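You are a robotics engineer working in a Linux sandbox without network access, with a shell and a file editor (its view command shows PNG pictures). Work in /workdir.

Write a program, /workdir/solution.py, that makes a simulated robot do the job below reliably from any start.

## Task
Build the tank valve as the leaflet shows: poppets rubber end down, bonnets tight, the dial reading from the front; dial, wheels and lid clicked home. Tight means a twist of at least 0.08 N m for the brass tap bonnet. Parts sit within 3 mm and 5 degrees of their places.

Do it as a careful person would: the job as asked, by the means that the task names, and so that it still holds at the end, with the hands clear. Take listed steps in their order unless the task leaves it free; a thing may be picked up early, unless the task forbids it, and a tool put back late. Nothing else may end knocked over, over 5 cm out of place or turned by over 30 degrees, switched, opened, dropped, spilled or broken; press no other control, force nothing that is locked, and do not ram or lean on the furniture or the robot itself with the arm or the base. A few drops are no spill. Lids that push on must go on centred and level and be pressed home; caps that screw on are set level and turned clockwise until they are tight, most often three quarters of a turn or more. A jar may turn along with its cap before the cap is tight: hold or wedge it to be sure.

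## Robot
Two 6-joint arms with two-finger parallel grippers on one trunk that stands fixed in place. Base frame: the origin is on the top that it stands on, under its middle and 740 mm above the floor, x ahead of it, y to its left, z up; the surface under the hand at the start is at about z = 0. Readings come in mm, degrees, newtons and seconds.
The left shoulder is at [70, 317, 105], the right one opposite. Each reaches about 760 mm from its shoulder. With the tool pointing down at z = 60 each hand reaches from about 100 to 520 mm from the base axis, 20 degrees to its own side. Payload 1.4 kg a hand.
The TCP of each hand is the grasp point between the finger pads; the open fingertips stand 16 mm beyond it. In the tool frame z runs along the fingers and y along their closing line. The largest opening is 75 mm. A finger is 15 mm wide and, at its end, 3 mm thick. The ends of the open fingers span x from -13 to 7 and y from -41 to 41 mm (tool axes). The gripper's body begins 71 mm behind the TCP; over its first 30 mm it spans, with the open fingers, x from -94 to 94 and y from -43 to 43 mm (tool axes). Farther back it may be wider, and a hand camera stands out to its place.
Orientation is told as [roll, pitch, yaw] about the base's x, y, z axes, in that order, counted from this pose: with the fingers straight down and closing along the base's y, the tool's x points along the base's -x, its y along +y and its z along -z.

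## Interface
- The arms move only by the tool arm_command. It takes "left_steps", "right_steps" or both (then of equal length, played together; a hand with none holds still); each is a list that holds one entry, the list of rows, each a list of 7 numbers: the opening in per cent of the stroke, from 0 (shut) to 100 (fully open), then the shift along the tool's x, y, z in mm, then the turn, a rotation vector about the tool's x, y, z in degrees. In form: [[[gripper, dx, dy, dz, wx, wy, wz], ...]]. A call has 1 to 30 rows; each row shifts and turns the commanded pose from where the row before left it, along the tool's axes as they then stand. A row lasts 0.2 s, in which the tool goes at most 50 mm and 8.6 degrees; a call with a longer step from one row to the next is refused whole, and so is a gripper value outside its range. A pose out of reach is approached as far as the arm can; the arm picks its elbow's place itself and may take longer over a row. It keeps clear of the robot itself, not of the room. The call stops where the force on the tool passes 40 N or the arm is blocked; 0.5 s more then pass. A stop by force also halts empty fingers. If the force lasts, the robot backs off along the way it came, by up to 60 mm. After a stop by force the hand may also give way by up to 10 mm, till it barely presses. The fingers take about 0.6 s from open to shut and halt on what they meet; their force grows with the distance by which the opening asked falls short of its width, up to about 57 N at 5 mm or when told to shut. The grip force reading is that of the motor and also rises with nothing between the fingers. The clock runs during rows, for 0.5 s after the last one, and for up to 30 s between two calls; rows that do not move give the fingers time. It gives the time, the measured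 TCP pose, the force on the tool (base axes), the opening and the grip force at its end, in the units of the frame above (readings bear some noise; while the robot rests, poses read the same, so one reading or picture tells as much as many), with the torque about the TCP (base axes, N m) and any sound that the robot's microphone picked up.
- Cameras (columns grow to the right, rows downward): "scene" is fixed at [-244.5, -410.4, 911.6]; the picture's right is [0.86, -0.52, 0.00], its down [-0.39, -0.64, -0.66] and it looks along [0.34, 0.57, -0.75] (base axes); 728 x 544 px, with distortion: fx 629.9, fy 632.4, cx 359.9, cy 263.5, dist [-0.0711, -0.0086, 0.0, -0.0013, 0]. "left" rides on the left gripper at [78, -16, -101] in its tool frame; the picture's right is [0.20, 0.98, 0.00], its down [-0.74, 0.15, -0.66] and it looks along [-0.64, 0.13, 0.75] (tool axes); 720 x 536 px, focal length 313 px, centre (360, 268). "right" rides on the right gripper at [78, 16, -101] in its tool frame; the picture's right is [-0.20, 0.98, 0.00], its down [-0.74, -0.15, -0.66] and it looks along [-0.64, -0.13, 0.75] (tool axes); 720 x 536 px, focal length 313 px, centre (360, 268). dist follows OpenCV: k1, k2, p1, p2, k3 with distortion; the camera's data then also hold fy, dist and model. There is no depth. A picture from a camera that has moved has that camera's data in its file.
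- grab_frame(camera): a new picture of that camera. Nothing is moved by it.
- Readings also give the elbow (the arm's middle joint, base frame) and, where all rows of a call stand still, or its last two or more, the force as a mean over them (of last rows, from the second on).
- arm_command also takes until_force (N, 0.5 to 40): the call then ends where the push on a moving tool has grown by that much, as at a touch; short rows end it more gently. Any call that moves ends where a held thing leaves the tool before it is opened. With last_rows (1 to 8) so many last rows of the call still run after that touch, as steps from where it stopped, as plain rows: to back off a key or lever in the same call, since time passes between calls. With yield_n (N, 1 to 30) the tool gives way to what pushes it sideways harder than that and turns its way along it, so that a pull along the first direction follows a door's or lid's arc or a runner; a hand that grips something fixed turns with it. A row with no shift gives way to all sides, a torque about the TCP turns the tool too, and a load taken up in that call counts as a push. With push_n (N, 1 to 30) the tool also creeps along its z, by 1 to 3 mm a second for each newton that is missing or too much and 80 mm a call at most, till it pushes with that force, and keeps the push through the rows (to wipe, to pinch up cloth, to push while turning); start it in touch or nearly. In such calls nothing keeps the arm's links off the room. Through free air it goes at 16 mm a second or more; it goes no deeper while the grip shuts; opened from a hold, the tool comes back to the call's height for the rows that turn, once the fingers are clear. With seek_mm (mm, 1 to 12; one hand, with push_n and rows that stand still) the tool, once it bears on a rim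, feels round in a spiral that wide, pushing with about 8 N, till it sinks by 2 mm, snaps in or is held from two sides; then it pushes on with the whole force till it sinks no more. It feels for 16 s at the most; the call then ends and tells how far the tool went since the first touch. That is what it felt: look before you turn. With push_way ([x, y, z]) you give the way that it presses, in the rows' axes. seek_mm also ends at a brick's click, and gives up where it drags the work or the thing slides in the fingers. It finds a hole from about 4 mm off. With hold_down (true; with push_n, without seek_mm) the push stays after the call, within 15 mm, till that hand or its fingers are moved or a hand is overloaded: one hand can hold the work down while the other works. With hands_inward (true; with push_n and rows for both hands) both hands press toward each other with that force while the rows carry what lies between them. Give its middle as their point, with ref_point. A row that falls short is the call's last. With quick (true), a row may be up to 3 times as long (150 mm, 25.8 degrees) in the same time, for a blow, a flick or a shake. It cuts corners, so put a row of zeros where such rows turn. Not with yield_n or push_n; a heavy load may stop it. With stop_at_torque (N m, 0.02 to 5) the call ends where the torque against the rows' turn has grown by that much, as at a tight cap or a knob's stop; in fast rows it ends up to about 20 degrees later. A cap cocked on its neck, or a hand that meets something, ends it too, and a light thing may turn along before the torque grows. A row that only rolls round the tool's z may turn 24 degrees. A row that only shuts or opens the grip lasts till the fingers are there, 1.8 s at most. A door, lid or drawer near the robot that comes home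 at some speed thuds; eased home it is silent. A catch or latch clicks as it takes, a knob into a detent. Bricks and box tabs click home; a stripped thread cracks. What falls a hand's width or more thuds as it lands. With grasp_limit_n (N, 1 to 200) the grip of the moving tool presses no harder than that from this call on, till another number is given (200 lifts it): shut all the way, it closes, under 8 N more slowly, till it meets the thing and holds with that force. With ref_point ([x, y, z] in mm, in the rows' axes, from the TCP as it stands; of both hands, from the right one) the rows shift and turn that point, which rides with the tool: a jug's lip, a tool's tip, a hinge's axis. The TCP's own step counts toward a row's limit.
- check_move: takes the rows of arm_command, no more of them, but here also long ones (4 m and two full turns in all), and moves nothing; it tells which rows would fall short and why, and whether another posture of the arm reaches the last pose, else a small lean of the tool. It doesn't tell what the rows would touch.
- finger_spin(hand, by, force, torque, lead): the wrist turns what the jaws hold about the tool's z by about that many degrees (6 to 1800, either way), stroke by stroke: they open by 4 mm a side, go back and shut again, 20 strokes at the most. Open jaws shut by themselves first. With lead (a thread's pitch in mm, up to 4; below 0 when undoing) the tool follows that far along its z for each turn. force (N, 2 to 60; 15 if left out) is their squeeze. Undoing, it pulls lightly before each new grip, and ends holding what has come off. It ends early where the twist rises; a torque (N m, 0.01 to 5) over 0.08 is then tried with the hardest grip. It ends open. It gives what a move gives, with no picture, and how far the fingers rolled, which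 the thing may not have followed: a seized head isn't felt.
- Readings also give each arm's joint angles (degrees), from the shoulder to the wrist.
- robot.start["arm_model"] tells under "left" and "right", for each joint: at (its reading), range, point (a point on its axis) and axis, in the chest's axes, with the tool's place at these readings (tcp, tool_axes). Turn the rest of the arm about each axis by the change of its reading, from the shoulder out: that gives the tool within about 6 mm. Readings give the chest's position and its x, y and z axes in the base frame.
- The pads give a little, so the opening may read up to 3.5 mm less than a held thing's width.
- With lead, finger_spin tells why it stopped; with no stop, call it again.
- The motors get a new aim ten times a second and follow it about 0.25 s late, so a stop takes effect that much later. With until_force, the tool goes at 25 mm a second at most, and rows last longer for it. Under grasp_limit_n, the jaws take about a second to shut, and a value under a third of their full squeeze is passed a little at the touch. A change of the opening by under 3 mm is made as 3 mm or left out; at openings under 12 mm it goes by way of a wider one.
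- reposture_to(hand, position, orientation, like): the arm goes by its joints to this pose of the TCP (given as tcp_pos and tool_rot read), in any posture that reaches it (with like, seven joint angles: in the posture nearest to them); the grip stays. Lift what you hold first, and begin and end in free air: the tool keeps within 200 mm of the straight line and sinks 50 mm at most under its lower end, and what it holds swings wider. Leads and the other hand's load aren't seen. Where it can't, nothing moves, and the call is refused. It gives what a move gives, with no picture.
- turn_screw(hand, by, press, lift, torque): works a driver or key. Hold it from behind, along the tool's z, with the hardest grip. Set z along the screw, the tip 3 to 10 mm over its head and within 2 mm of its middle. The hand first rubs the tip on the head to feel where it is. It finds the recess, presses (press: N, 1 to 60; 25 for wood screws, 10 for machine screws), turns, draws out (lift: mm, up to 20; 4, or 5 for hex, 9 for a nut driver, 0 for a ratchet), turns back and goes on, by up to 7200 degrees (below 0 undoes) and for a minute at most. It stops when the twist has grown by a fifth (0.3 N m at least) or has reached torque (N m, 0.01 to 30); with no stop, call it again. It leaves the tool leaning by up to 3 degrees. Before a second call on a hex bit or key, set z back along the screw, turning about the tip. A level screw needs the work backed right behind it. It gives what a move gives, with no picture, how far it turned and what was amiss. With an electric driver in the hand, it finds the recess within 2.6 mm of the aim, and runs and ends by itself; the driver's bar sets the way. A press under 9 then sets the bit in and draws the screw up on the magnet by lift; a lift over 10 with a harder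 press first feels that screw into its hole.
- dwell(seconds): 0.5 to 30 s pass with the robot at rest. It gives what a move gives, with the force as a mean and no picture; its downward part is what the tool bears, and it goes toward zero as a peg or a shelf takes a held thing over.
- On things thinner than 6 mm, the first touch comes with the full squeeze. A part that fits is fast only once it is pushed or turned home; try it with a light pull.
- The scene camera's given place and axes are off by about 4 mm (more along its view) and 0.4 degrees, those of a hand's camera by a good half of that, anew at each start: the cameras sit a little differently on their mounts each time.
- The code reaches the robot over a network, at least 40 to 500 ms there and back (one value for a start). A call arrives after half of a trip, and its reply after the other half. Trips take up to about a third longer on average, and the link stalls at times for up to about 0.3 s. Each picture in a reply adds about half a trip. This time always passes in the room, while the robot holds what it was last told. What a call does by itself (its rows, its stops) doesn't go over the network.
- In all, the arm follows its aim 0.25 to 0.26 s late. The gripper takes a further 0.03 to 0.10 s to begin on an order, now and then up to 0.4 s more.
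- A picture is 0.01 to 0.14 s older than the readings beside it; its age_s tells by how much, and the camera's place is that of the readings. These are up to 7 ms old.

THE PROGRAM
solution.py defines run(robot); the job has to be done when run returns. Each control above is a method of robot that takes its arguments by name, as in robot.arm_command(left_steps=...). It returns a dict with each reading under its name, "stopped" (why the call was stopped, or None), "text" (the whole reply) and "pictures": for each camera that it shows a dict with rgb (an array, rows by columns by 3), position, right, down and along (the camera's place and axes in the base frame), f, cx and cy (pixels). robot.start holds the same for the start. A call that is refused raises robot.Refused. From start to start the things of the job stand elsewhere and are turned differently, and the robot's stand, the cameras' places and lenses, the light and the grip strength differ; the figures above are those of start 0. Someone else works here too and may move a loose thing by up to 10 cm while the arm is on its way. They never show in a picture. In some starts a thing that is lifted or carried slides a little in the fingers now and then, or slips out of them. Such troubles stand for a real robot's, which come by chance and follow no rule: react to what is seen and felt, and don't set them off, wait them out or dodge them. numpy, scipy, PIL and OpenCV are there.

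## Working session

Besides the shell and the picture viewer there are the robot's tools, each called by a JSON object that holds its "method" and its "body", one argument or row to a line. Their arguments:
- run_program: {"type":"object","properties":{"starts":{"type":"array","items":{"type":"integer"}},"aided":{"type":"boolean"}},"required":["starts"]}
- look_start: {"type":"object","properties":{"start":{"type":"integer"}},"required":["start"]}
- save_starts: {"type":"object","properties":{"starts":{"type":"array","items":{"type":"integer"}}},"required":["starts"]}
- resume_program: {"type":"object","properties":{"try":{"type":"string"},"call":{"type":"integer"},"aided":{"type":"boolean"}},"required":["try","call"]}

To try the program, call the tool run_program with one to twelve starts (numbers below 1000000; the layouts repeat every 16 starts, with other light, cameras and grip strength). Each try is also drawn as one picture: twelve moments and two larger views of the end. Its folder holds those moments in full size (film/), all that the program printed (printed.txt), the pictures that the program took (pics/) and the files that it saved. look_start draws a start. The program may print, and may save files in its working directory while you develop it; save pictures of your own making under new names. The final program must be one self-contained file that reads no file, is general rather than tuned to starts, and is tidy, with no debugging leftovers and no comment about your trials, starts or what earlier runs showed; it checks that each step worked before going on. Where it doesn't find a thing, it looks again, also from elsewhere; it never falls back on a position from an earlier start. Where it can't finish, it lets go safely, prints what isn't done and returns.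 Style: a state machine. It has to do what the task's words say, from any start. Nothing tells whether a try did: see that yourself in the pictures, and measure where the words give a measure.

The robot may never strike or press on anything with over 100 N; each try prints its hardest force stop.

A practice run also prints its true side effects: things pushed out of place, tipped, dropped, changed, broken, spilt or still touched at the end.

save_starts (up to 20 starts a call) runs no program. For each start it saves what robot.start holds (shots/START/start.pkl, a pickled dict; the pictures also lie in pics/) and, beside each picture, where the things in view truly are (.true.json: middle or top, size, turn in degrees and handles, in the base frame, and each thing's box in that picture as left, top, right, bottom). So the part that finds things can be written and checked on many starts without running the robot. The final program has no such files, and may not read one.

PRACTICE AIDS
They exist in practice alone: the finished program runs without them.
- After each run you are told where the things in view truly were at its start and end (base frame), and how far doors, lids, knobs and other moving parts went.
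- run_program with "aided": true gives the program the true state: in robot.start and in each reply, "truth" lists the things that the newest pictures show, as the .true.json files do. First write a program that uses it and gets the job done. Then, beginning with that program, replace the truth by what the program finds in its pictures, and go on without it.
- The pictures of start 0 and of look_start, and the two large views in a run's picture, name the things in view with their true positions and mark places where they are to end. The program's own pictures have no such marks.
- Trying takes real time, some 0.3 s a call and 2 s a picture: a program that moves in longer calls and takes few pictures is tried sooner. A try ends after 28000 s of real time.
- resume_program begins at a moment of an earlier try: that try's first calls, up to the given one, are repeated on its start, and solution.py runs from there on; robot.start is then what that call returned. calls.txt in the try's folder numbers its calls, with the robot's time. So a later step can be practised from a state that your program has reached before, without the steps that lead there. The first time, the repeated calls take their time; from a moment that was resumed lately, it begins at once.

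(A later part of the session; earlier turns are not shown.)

```bash
cd /workdir && ls && wc -l src/*.py && ls dev runs | head -100
```

```text
__pycache__
bak
dev
pics
runs
shots
solution.py
src
start0
v
   127 src/a_geometry.py
   148 src/b_shapes.py
   232 src/c_parts.py
   184 src/d_vision.py
   136 src/e_robot.py
   232 src/f_arm.py
   224 src/g_bench.py
   152 src/h_find.py
   281 src/h_spot.py
   159 src/i_plan.py
    62 src/j_search.py
   393 src/k_job.py
  2330 total
dev:
aided.py
ba0.pkl
ba0.py
ba1.pkl
ba1.py
ba2.pkl
ba2.py
ba3.pkl
ba3.py
ba4.pkl
ba4.py
ba5.py
ba6.pkl
ba6.py
brief.sh
build.sh
c1.py
c2.py
c3.py
c4.py
d0.py
d1.py
d10.py
d11.py
d12.py
d13.py
d14.py
d15.py
d16.py
d2.py
d3.py
d4.py
d5.py
d6.py
d7.py
d8.py
d9.py
dr.py
drop_exp.py
e.py
e1.py
e2.py
e3.py
e4.py
e5.py
e6.py
ed.py
err1.py
err2.py
err3.py
err4.py
exp1.py
f1.py
f2.py
f3.pkl
f3.py
g1.py
hyp.pkl
ih.py
ih2.py
ih3.py
job0.py
k1.py
kin0.py
l1.py
l2.py
lag0.py
lag1.py
lag2.py
lay.py
layouts.pkl
lib.py
mklay.py
mont.py
p1.py
p2.pkl
p2.py
pv.py
r1.py
s1.py
se1.py
se2.py
se3.py
self_exp.py
shapefit.py
show.py
sl1.py
sl2.py
sv.py
t1.py
tones.pkl
trace.py
vis0.py
vs.py
w1.py
x_core.py
x_kin.py
xl.py
z1.py
```

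```bash
cd /workdir && cat src/k_job.py
```

```text
# --------------------------------------------------------------------------------------
# The job, as a state machine. Each state is a method that returns the next state.
# --------------------------------------------------------------------------------------

State = enum.Enum("State", "FIND_VALVE CALIBRATE SURVEY PLAN APPROACH GRASP CARRY SET_DOWN INSERT "
                           "RELEASE SCREW CHECK RECOVER FINISH END")

TIGHT, PITCH = 0.2, 1.25    # N m that a bonnet is turned to, and mm that it sinks in a turn
HOVER = 3.0                 # a part is lined up this far over what it goes into
MOST_SETBACKS, MOST_MOVES, MOST_LOOKS = 16, 30, 48      # for one step


class Job:
    def __init__(self, robot):
        self.robot = robot
        self.arms = [Arm(robot, "left"), Arm(robot, "right")]
        self.bench = Bench(self.arms)
        self.eyes, self.planner = Eyes(self.bench), Planner(self.bench)
        self.spotter = Spotter(self.bench, self.eyes)
        self.calibration = self.search = None
        self.first_views = []               # those of the valve that the arms were calibrated by
        self.steps = list(LEAFLET_STEPS)    # those that are still to be done
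        self.arm = self.arms[0]             # the one that is at work
        self.move = None                    # the one that is under way
        self.placed = None                  # a part that is on the valve, but not yet checked
        self.fast = False                   # whether that part has clicked, or is tight
        self.setbacks = self.moves = self.looks = 0

    def run(self):
        state = State.FIND_VALVE
        while state is not State.END:
            try:
                state = getattr(self, state.name.lower())()
            except (Setback, self.robot.Refused) as trouble:
                print("Setback:", trouble)
                self.setbacks += 1
                state = (State.RECOVER if self.setbacks <= MOST_SETBACKS + 3 else
                         State.FINISH if self.setbacks <= MOST_SETBACKS + 6 else State.END)
        print("Not done: " + ", ".join(step.title for step in self.steps) if self.steps else "The valve is built.")

    @property
    def step(self):
        return self.steps[0]

    def park(self, arm):
        if np.abs(arm.joints - PARKED).max() > 8:
            self.bench.travel(arm, PARKED)

    def go(self, arm, joints):
        """Move an arm, with the other one out of the way."""
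        for other in self.arms:
            if other is not arm:
                self.park(other)
        self.arm = arm
        self.bench.travel(arm, np.ravel(joints))

    def look_from_elsewhere(self, arm, point, tried, room=20):
        """A picture of a point on the valve, from joint angles unlike those tried so far."""
        options = np.zeros((0, 6))
        for distances in ((180, 290), (290, 400), (400, 560)):
            if len(options) < 25:
                options = np.vstack([options, self.bench.vantages(arm, point, distances, room=room, alone=True)])
        if not len(options):
            raise Setback(f"the {arm.name} hand cannot look at the valve")
        tried.append(max(options, key=lambda option: min([route_length(option, [old]) for old in tried], default=0)
                         - 0.25 * route_length(arm.joints, [option])))
        arm.opening = 15
        self.go(arm, tried[-1])
        return arm.look()

    def overview(self):
        return View(self.robot.grab_frame(camera="scene")["pictures"]["scene"])

    # Getting to know the bench --------------------------------------------------------

    def find_valve(self):
        views = [View(self.robot.start["pictures"]["scene"])]
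        for arm in self.arms:
            if arm.opening == STROKE:
                arm.find_fingers()
            arm.opening = 15
            self.bench.travel(arm, PARKED + (35 * (self.setbacks % 3), 0, 0, 0, 0, 0))
        views.append(self.overview())
        fit = max(map(find_valve, views), key=lambda fit: fit.quality)
        if fit.quality < 0.5:
            fit = max((find_valve(arm.look(), (20, 20, 20, 5, 5, 8)) for arm in self.arms), key=lambda fit: fit.quality)
        if fit.quality < 0.5:
            raise Setback("the valve is not to be seen")
        valve = self.bench.valve = Thing(VALVE, flat(*fit.pose[:2, 3], 0, yaw_of(fit.pose)), True)
        fit = max((find_leaflet(view, valve.pose) for view in views), key=lambda fit: fit.quality)
        self.bench.things += [valve, Thing(LEAFLET, flat(*fit.pose[:2, 3], 0, yaw_of(fit.pose)), True)]
        self.calibration = Calibration(self.arms, valve)
        return State.CALIBRATE

    def calibrate(self):
        valve = self.bench.valve
        for arm in self.arms:
            tried = [joints for joints, *_ in arm.sightings]
            while len(arm.sightings) < 7:
                if len(tried) > len(arm.sightings) + 4:
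                    raise Setback(f"the {arm.name} hand's camera does not see the valve")
                view = self.look_from_elsewhere(arm, carry(valve.pose, (0, 0, 55)), tried,
                                                45 if len(arm.sightings) < 3 else 20)
                fit = see_valve(view, valve.pose)
                if fit.quality > 0.58:
                    self.calibration.add(arm, view, fit)
                    self.first_views.append((arm, view))
                view.maps.clear()
        self.search = Search(self.bench, valve.middle, [(480, 1.0)])
        for arm, view in self.first_views:
            view.camera = arm.frames(view.joints)[-1][0] @ arm.mount
        self.first_views.sort(key=lambda each: each[1].camera[2, 3])
        while self.first_views:
            self.take_in(self.first_views.pop()[1])
        self.take_in(self.overview())
        return State.SURVEY

    def take_in(self, view):
        """Learn what a picture tells of the loose things."""
        for thing in self.spotter.review(view):
            self.miss(thing)
        self.search.looked(view, self.spotter.discover(view))

    def miss(self, thing, fallen=False):
        """Begin a search for a thing that is not where it was."""
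        if thing in self.bench.things:
            self.bench.things.remove(thing)
        if fallen:
            self.spotter.upset.add(thing.kind)
            self.spotter.fallen.add(thing.kind)
        self.search = Search(self.bench, thing.middle, [(130, 1.0), (260, 0.2), (600, 0.04)],
                             thing.kind in self.spotter.fallen)
        self.looks = 0

    def survey(self):
        missing = set(self.bench.missing()) - {BLOCK}
        if self.placed or not missing or self.looks >= MOST_LOOKS / 3 and self.bench.find(self.step.kind):
            return State.PLAN
        if self.looks >= MOST_LOOKS:
            print(f"The {self.step.title} is nowhere to be seen.")
            return State.FINISH
        self.looks += 1
        if self.looks == 8:
            self.spotter.upset |= missing
        if self.looks == MOST_LOOKS // 2:
            self.spotter.fallen |= missing
            self.search = Search(self.bench, self.bench.valve.middle, [(130, 2.0), (600, 1.0)], True)
        arm, joints = self.search.next_look()
        arm.opening = 15
        self.go(arm, joints)
        if self.looks % 4 == 0:
            self.take_in(self.overview())
        self.take_in(arm.look())
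        return State.SURVEY

    # Fetching a part ------------------------------------------------------------------

    def plan(self):
        self.moves += 1
        if self.moves > MOST_MOVES:
            return State.FINISH
        if self.placed:
            return State.CHECK
        self.move = self.planner.plan(self.step, self.bench.find(self.step.kind))
        if self.move is None:
            for thing in self.bench.find(self.step.kind):
                self.miss(thing)
            raise Setback(f"no arm can bring the {self.step.title} to its place")
        return State.APPROACH

    def approach(self):
        arm, thing, grip, start = self.move.arm, self.move.thing, self.move.grip, self.move.start
        arm.opening, thing.pose = min(grip.width + PLAY, STROKE), start
        self.go(arm, arm.joints_for(raised(start @ grip.tool, LIFT)))
        view = arm.look()
        there = self.spotter.confirm(thing, view)
        gone = self.spotter.review(view, skip=thing) + [thing] * (not there)
        change = to_step(inverse(start @ grip.spot) @ thing.pose @ grip.spot)
        if not gone and norm(change[:3]) < 8 and norm(change[3:]) < 7:
            return State.GRASP
        self.move, thing.pose = None, first_of(at_rest(thing.kind, thing.pose), thing.pose)
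        for each in gone:
            self.miss(each)
        if gone:
            self.take_in(view)
        return State.SURVEY

    def grasp(self):
        arm, thing, grip = self.arm, self.move.thing, self.move.grip
        tool = thing.pose @ grip.tool
        arm.glide(raised(tool, 25))
        if not arm.glide(tool, 5, until_force=12):
            arm.settle(tool, (0, 0, FINGERTIP), 1.2, 3)
        if arm.short_of(tool) > 4:
            raise Setback(f"the fingers did not get down to the {thing.kind.name}")
        held = inverse(arm.tool) @ thing.pose
        arm.set_fingers(0, grasp_limit_n=thing.kind.squeeze)
        if not grip.width - 4.5 < arm.width < grip.width + 3.5 or arm.width < 0.7:
            self.spotter.misgrips += [thing.middle] * (arm.width < 0.7)
            self.spotter.upset.add(thing.kind)
            raise Setback(f"the fingers did not close on the {thing.kind.name}")
        held = shifted(held, (0, -(held @ grip.spot)[1, 3], 0))
        arm.load = Load(thing, grip, held, held, arm.width)
        arm.rise(LIFT, 10)
        self.check_load(arm.look(), aside=1.0)
        arm.load.taken = arm.load.pose
        return State.CARRY

    def check_load(self, view, aside=0.3):
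        """See how the held part sits in the fingers. One that has slid much is taken anew."""
        load, fit = self.arm.load, self.eyes.fit_load(self.arm, view, aside)
        if fit.quality > POOR_FIT:
            load.thing.pose = faced(load.thing.kind, view, fit.pose)
            load.pose = inverse(self.arm.tool) @ load.thing.pose
        shift, tilt = load.slide
        if self.move.final and (shift > 4.5 or tilt > 12):
            raise Setback(f"the {load.thing.kind.name} has slid in the fingers")

    def carry(self):
        arm, lift = self.arm, self.step.clear - self.step.release if self.move.final else LIFT
        self.go(arm, arm.joints_for(raised(self.move.goal, lift) @ inverse(arm.load.pose)))
        return State.INSERT if self.move.final else State.SET_DOWN

    def let_go(self, lift):
        arm, load = self.arm, self.arm.load
        arm.load = self.move = None
        arm.relax()
        load.thing.pose = arm.tool @ load.pose
        arm.set_fingers(load.grip.width + LET_GO)
        arm.rise(lift)

    def set_down(self):
        arm, thing = self.arm, self.move.thing
        self.check_load(arm.look())
        tool = self.move.goal @ inverse(arm.load.pose)
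        arm.glide(raised(tool, 10), 10)
        arm.settle(raised(tool, 7), (0, 0, FINGERTIP), 2.0, 1)
        for force in (5, 9):
            arm.glide(raised(tool, -5), 2, until_force=force)
            if arm.tool[2, 3] < tool[2, 3] + 2:
                break
        if arm.tool[2, 3] > tool[2, 3] + 7:
            raise Setback(f"the {thing.kind.name} does not get down to the bench there")
        self.spotter.upset.add(thing.kind)
        self.let_go(LIFT)
        thing.pose = first_of(at_rest(thing.kind, thing.pose), thing.pose)
        return State.SURVEY

    # Putting it in --------------------------------------------------------------------

    def see_base(self, view):
        base = self.bench.base(self.step)
        return self.eyes.fit(base, [view], base.pose, slack_about(pose((0, 0, 70)), (2, 2, 2, 0.4, 0.4, 0.6))).pose

    def sight_seat(self):
        """Look at the held part and at its base. Returns the part's pose at height zero over its place."""
        view = self.arm.look()
        self.check_load(view)
        return self.step.seat(self.see_base(view), 0, self.move.goal)

    def insert(self):
        arm, step, load = self.arm, self.step, self.arm.load
        tool_at = lambda height: seat @ pose(UP * height) @ inverse(load.pose)
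        height = lambda: (inverse(seat) @ arm.tool @ load.pose)[2, 3]
        seat, arm.clicked = self.sight_seat(), False
        for level in np.arange(step.clear, step.mouth + HOVER + 10, -25):
            arm.settle(tool_at(level), load.pose[:3, 3], 2.5, 1)
        arm.glide(tool_at(step.mouth + HOVER), 5, until_force=10)
        for attempt in range(7):
            seat = self.sight_seat()
            if attempt > 1:
                seat = seat @ pose(0.4 * attempt * ring(0.6, 0, corners=3, phase=40 * attempt)[attempt % 3])
            arm.settle(tool_at(step.mouth + HOVER - 1), load.pose[:3, 3], 0.5)
            for level in (step.mouth - 3, step.release - 3):
                if arm.glide(tool_at(level), 2, until_force=7):
                    break
            if height() > step.release + 2:
                seat = self.sight_seat()
            for force in (10, 14):
                if step.release + 2 < height() < step.mouth - 3 and not step.press:
                    arm.relax()
                    arm.glide(tool_at(step.release - 3 - force / 3), 2, until_force=force)
            if step.press and height() < max(step.mouth - 3, step.release + 2):
                arm.press(step.press)
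                if not arm.clicked:
                    seat = self.sight_seat()
            if arm.clicked and step.press or height() < (step.home + 1 if step.press else step.release + 2):
                return State.RELEASE
            arm.glide(raised(arm.tool, step.mouth + HOVER - height()), 3)
        raise Setback(f"the {step.title} does not go in")

    def release(self):
        step, thing, like = self.step, self.move.thing, self.move.goal
        self.placed, self.fast, thing.seated = thing, self.arm.clicked, True
        try:
            self.let_go(step.clear - step.release)
        finally:
            thing.pose = step.seat(self.bench.base(step).pose, step.release if step.kind is BONNET else step.home, like)
        return State.CHECK

    def screw(self):
        thing, step, valve = self.placed, self.step, self.bench.valve
        midway = step.seat(valve.pose, (step.release + step.home) / 2, thing.pose)
        grips = [grip for grip in BONNET.grips if grip.spot[2, 2] < -0.999 and grip.width < 23]
        options = [(cost + 0.02 * abs(arm.joints_for(midway @ grip.tool)[0, 5]), arm, grip) for arm in self.arms
                   for cost, grip in zip(self.planner.access(arm, midway[None], grips, 12, 25, [thing])[0], grips)
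                   if cost < np.inf]
        if not options:
            raise Setback("no hand gets straight over the bonnet")
        _, arm, grip = min(options, key=lambda option: option[0])
        self.move, arm.opening = Move(arm, thing, grip, midway, midway, True, 0.0), grip.width + 12
        self.go(arm, arm.joints_for(raised(midway @ grip.tool, 25)))
        tool = self.see_base(arm.look()) @ inverse(valve.pose) @ midway @ grip.tool
        stalls = 0
        for _ in range(9):
            tool = tool @ flat(0, 0, 0, yaw_of(inverse(tool) @ arm.tool))
            if arm.glide(tool, 5, until_force=12) and arm.short_of(tool) > 4:
                raise Setback("the fingers met something beside the bonnet")
            arm.settle(tool, (0, 0, FINGERTIP), 1.0, 3)
            stalls = stalls + 1 if arm.spin(290, TIGHT, PITCH) else 0
            if stalls == 2:
                break
        self.fast, self.move = stalls == 2, None
        arm.rise(25)
        return State.CHECK

    def judge(self, view):
        """What a picture tells of the placed part: its fit, and its step from where it is to end."""
        thing, step, base = self.placed, self.step, self.bench.base(self.step)
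        view.camera = base.pose @ inverse(self.see_base(view)) @ view.camera
        fit = self.eyes.fit_seated(thing, view)
        fit.pose = self.spotter.marked(thing.kind, view, fit.pose)
        return fit, to_step(inverse(step.seat(base.pose, step.home, fit.pose)) @ fit.pose)

    def check(self):
        thing, step, tried, fits = self.placed, self.step, [self.arm.joints], []
        for attempt in range(3):
            fit, off = self.judge(self.look_from_elsewhere(self.arm, thing.middle, tried) if attempt else self.arm.look())
            straight = fit.quality > POOR_FIT and norm(off[:2]) < 2.5 and norm(off[3:]) < 4.5
            if straight and step.kind is BONNET and off[2] < 8 and (off[2] > 2 or not self.fast):
                thing.pose, self.moves = fit.pose, self.moves + 5
                return State.SCREW if self.moves <= MOST_MOVES else State.FINISH
            if straight and off[2] < (1 if step.press and not self.fast else 2.5):
                thing.pose, self.placed = fit.pose, None
                self.steps.pop(0)
                self.setbacks = self.moves = 0
                self.planner.failed.clear()
                return State.SURVEY if self.steps else State.FINISH
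            fits.append(fit)
        fit = max(fits, key=lambda fit: fit.quality)
        thing.pose, thing.seated, self.placed = fit.pose, False, None
        self.spotter.upset.add(thing.kind)
        if fit.quality < GOOD_FIT:
            self.miss(thing, fallen=True)
        raise Setback(f"the {step.title} does not sit right")

    # Getting out of trouble -----------------------------------------------------------

    def recover(self):
        arm, move = self.arm, self.move
        if arm.load and arm.slipped:
            move.thing.pose = arm.tool @ arm.load.pose
            if move.final and apart(move.thing.pose, move.goal) < 5 and move.thing.pose[2, 3] < self.step.mouth + 5:
                return State.RELEASE
            arm.load = None
            self.miss(move.thing, fallen=True)
        elif move:
            self.planner.failed.append((move.arm, (move.goal if arm.load else move.start) @ move.grip.tool))
        if arm.load:
            self.move = self.planner.put_down(move)
            if move.final and apart(arm.tool @ arm.load.pose, move.goal) < 20:
                arm.rise(self.step.clear - (arm.tool @ arm.load.pose)[2, 3])
            return State.CARRY
        self.move = None
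        if move and self.bench.room(arm, arm.joints, arm.width)[0][0] < 10:
            arm.set_fingers(max(arm.opening, arm.width + LET_GO, move.grip.width + LET_GO))
            arm.rise(30)
        if self.setbacks >= MOST_SETBACKS or not self.steps:
            return State.FINISH
        return State.SURVEY if self.search else State.CALIBRATE if self.calibration else State.FIND_VALVE

    def finish(self):
        if self.arm.load:
            self.arm.lower()
            self.let_go(LIFT)
        for arm in sorted(self.arms, key=lambda arm: arm.tool[2, 3]):
            self.park(arm)
        return State.END


def run(robot):
    Job(robot).run()
```

```bash
cd /workdir && cat src/a_geometry.py src/b_shapes.py
```

```text
import enum
import functools
import itertools
import math
from dataclasses import dataclass, field

import cv2
import numpy as np
from scipy.optimize import least_squares
from scipy.spatial import ConvexHull
from scipy.spatial.transform import Rotation

# --------------------------------------------------------------------------------------
# Frames. Lengths are in mm and angles in degrees; a pose is a 4 x 4 matrix.
# --------------------------------------------------------------------------------------

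UP = np.array([0.0, 0.0, 1.0])
DOWNWARD = np.diag([-1.0, 1.0, -1.0])       # the tool's axes with the fingers straight down
FINGERTIP = 16.0                            # how far the fingers reach beyond the TCP


def turn(vector):
    """The rotation matrix of a rotation vector."""
    return cv2.Rodrigues(np.radians(np.asarray(vector, float)))[0]


def turn_vector(matrix):
    return Rotation.from_matrix(matrix[:3, :3]).as_rotvec(degrees=True)


def rot_x(angle):
    c, s = math.cos(math.radians(angle)), math.sin(math.radians(angle))
    return np.array([[1, 0, 0], [0, c, -s], [0, s, c]])


def rot_y(angle):
    c, s = math.cos(math.radians(angle)), math.sin(math.radians(angle))
    return np.array([[c, 0, s], [0, 1, 0], [-s, 0, c]])


def rot_z(angle):
    c, s = math.cos(math.radians(angle)), math.sin(math.radians(angle))
    return np.array([[c, -s, 0], [s, c, 0], [0, 0, 1]])


def pose(place=(0, 0, 0), rotation=None):
    result = np.eye(4)
    result[:3, 3] = place
    if rotation is not None:
        result[:3, :3] = rotation
    return result


def flat(x, y, z=0.0, yaw=0.0):
    """An upright pose."""
    return pose((x, y, z), rot_z(yaw))


def inverse(frame):
    return pose(-frame[:3, :3].T @ frame[:3, 3], frame[:3, :3].T)


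def carry(frame, points):
    return np.asarray(points, float) @ frame[:3, :3].T + frame[:3, 3]


def from_step(step):
    """The pose of a shift and a rotation vector (six numbers)."""
    return pose(step[:3], turn(step[3:]))


def to_step(frame):
    return np.r_[frame[:3, 3], turn_vector(frame)]


def slack_about(frame, spreads):
    """The covariance of a step, given its six spreads along and about the axes of a frame."""
    rotation = frame[:3, :3]
    lever = np.radians(np.cross(frame[:3, 3], rotation.T).T)
    spread = np.block([[rotation, lever], [np.zeros((3, 3)), rotation]]) * spreads
    return spread @ spread.T


def shifted(frame, shift):
    moved = np.array(frame, float)
    moved[..., :3, 3] += shift
    return moved


def raised(frame, height):
    return shifted(frame, UP * height)


def first_of(*poses):
    return next(each for each in poses if each is not None)


def heading(vector):
    return math.degrees(math.atan2(vector[1], vector[0]))


def yaw_of(frame):
    return heading(frame[:3, 0])


def wrap(angle, period=360.0):
    return (angle + period / 2) % period - period / 2


def norm(vector):
    return float(np.linalg.norm(vector))


def unit(vectors):
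    vectors = np.asarray(vectors, float)
    return vectors / np.maximum(np.linalg.norm(vectors, axis=-1, keepdims=True), 1e-9)


def angle_between(a, b):
    return math.degrees(math.acos(float(np.clip(unit(a) @ unit(b), -1, 1))))


def apart(a, b):
    """The horizontal distance between two poses."""
    return norm(a[:2, 3] - b[:2, 3])


# --------------------------------------------------------------------------------------
# Shapes: convex solids, and the edges of them that a camera sees.
# --------------------------------------------------------------------------------------

def ring(radius, z, x=0.0, y=0.0, corners=32, phase=0.0):
    angles = np.radians(phase) + np.arange(corners) * 2 * np.pi / corners
    return np.c_[x + radius * np.cos(angles), y + radius * np.sin(angles), np.full(corners, z)]


def circle(radius, z, x=0.0, y=0.0):
    return ring(radius, z, x, y, corners=96)


def fluted(radius, z, depth, phase=0.0):
    """The outline of a knob with twelve points."""
    inward = depth * np.abs(np.sin(np.arange(72) * np.pi / 6))
    return ring(1.0, 0.0, corners=72, phase=phase) * (radius - inward)[:, None] + UP * z


def rectangle(x0, x1, y0, y1, z):
    return np.array([(x0, y0, z), (x1, y0, z), (x1, y1, z), (x0, y1, z)], float)


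def square(half, z):
    return rectangle(-half, half, -half, half, z)


def closed(loop):
    return np.vstack([loop, loop[:1]])


class Solid:
    """The convex body between two rings of points; smooth ones are round.

    drawn names the edges that show in pictures. paint is given where it is not the part's main one.
    """

    def __init__(self, low, high, smooth=False, drawn="low high sides", paint=None):
        self.low, self.high, self.smooth, self.drawn, self.paint = low, high, smooth, drawn, paint
        self.corners = np.vstack([low, high])
        self.outward = np.cross(np.roll(low, -1, 0) - np.roll(low, 1, 0), high - low)
        faces = ConvexHull(self.corners).equations
        self.faces = faces[np.unique(faces.round(3) + 0.0, axis=0, return_index=True)[1]]

    def moved(self, frame):
        return Solid(carry(frame, self.low), carry(frame, self.high), self.smooth, self.drawn, self.paint)

    def lines(self):
        """The edges that are the same from every side."""
        found = []
        for name, loop in (("low", self.low), ("high", self.high)):
            if name in self.drawn:
                found.append(closed(loop))
        if "sides" in self.drawn and not self.smooth:
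            found += [np.array(pair) for pair in zip(self.low, self.high)]
        return found

    def contours(self, eye):
        """The two lines along which a round side turns away from the eye."""
        if not self.smooth or "sides" not in self.drawn:
            return []
        facing = np.sum(self.outward * (eye - self.low), axis=1)
        found = []
        for i in np.flatnonzero(facing * np.roll(facing, -1) < 0):
            j = (i + 1) % len(facing)
            share = facing[i] / (facing[i] - facing[j])
            found.append(np.array([loop[i] + share * (loop[j] - loop[i])
                                   for loop in (self.low, self.high)]))
        return found

    def crossing(self, points, eye, grow):
        """At what share of the way from each point to the eye it leaves this solid; 0 if it misses it."""
        sides = self.faces[:, :3] @ eye + self.faces[:, 3] - grow
        faces = (self.faces - (0, 0, 0, grow)) / (np.abs(sides[:, None]) + 1e-9)
        heights = faces[:, :3] @ points.T + faces[:, 3:]
        enter, leave = heights[sides <= 0].max(axis=0, initial=0), -heights[sides > 0].max(axis=0, initial=-1e9)
        return np.where(enter < leave, leave / (1 + np.abs(leave)), 0)

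    def distance(self, points):
        """A lower bound of the points' distances; below zero inside."""
        return (self.faces[:, :3] @ points.T + self.faces[:, 3:]).max(axis=0)


def bar(radius, z0, z1, x=0.0, y=0.0, top=None, **looks):
    corners = 72 if radius > 30 else 40
    return Solid(ring(radius, z0, x, y, corners), ring(top or radius, z1, x, y, corners), True, **looks)


def box(x0, x1, y0, y1, z0, z1, drawn="low high sides", paint=None):
    return Solid(rectangle(x0, x1, y0, y1, z0), rectangle(x0, x1, y0, y1, z1), False, drawn, paint)


def dots_along(lines, gap):
    """Points about a gap apart on the polylines, and the lines' directions there."""
    points, directions = [np.zeros((0, 3))], [np.zeros((0, 3))]
    for line in lines:
        legs = np.diff(line, axis=0)
        ends = np.r_[0, np.cumsum(np.linalg.norm(legs, axis=1))]
        count = max(1, round(ends[-1] / gap))
        at = (np.arange(count) + 0.5) * ends[-1] / count
        leg = np.clip(np.searchsorted(ends, at) - 1, 0, len(legs) - 1)
        directions.append(unit(legs[leg]))
        points.append(line[leg] + directions[-1] * (at - ends[leg])[:, None])
    return np.vstack(points), np.vstack(directions)


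class Shape:
    """Solids, with further lines on their faces (bores, chamfers, rims)."""

    def __init__(self, solids, lines=()):
        self.solids = list(solids)
        self.lines = list(lines) + [line for solid in self.solids for line in solid.lines()]
        self.corners = np.vstack([solid.corners for solid in self.solids])
        self.size = np.ptp(self.corners, axis=0)
        self.middle = self.corners.min(axis=0) + self.size / 2
        self.radius = float(np.linalg.norm(self.corners - self.middle, axis=1).max())

    def hides(self, points, eye, grow=-0.15):
        """Which points have the shape between them and the eye."""
        sights, middle = unit(points - eye), self.middle - eye
        passing = np.linalg.norm(middle - sights * np.maximum(sights @ middle, 0)[:, None], axis=1)
        left = passing < self.radius + 2 * max(grow, 0)
        hidden = np.zeros(len(points), bool)
        for solid in self.solids:
            if solid.paint != "clear" and left.any():
                hidden[left] = solid.crossing(points[left], eye, grow) > 0
                left &= ~hidden
        return hidden

    @functools.lru_cache(maxsize=None)
    def dots(self, gap):
        return dots_along(self.lines, gap)

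    def edges(self, eye, gap):
        """Points on the edges that can be seen from the eye, and the edges' directions."""
        contours = [line for solid in self.solids for line in solid.contours(eye)]
        gap = 1.1 ** round(math.log(gap, 1.1))
        points, directions = map(np.vstack, zip(self.dots(gap), dots_along(contours, gap)))
        seen = ~self.hides(points + 0.3 * unit(eye - points), eye)
        return points[seen], directions[seen]

    def box_distance(self, points):
        return np.linalg.norm(np.maximum(np.abs(points - self.middle) - self.size / 2, 0), axis=1)

    def distance(self, points):
        return np.min([solid.distance(points) for solid in self.solids], axis=0)
```

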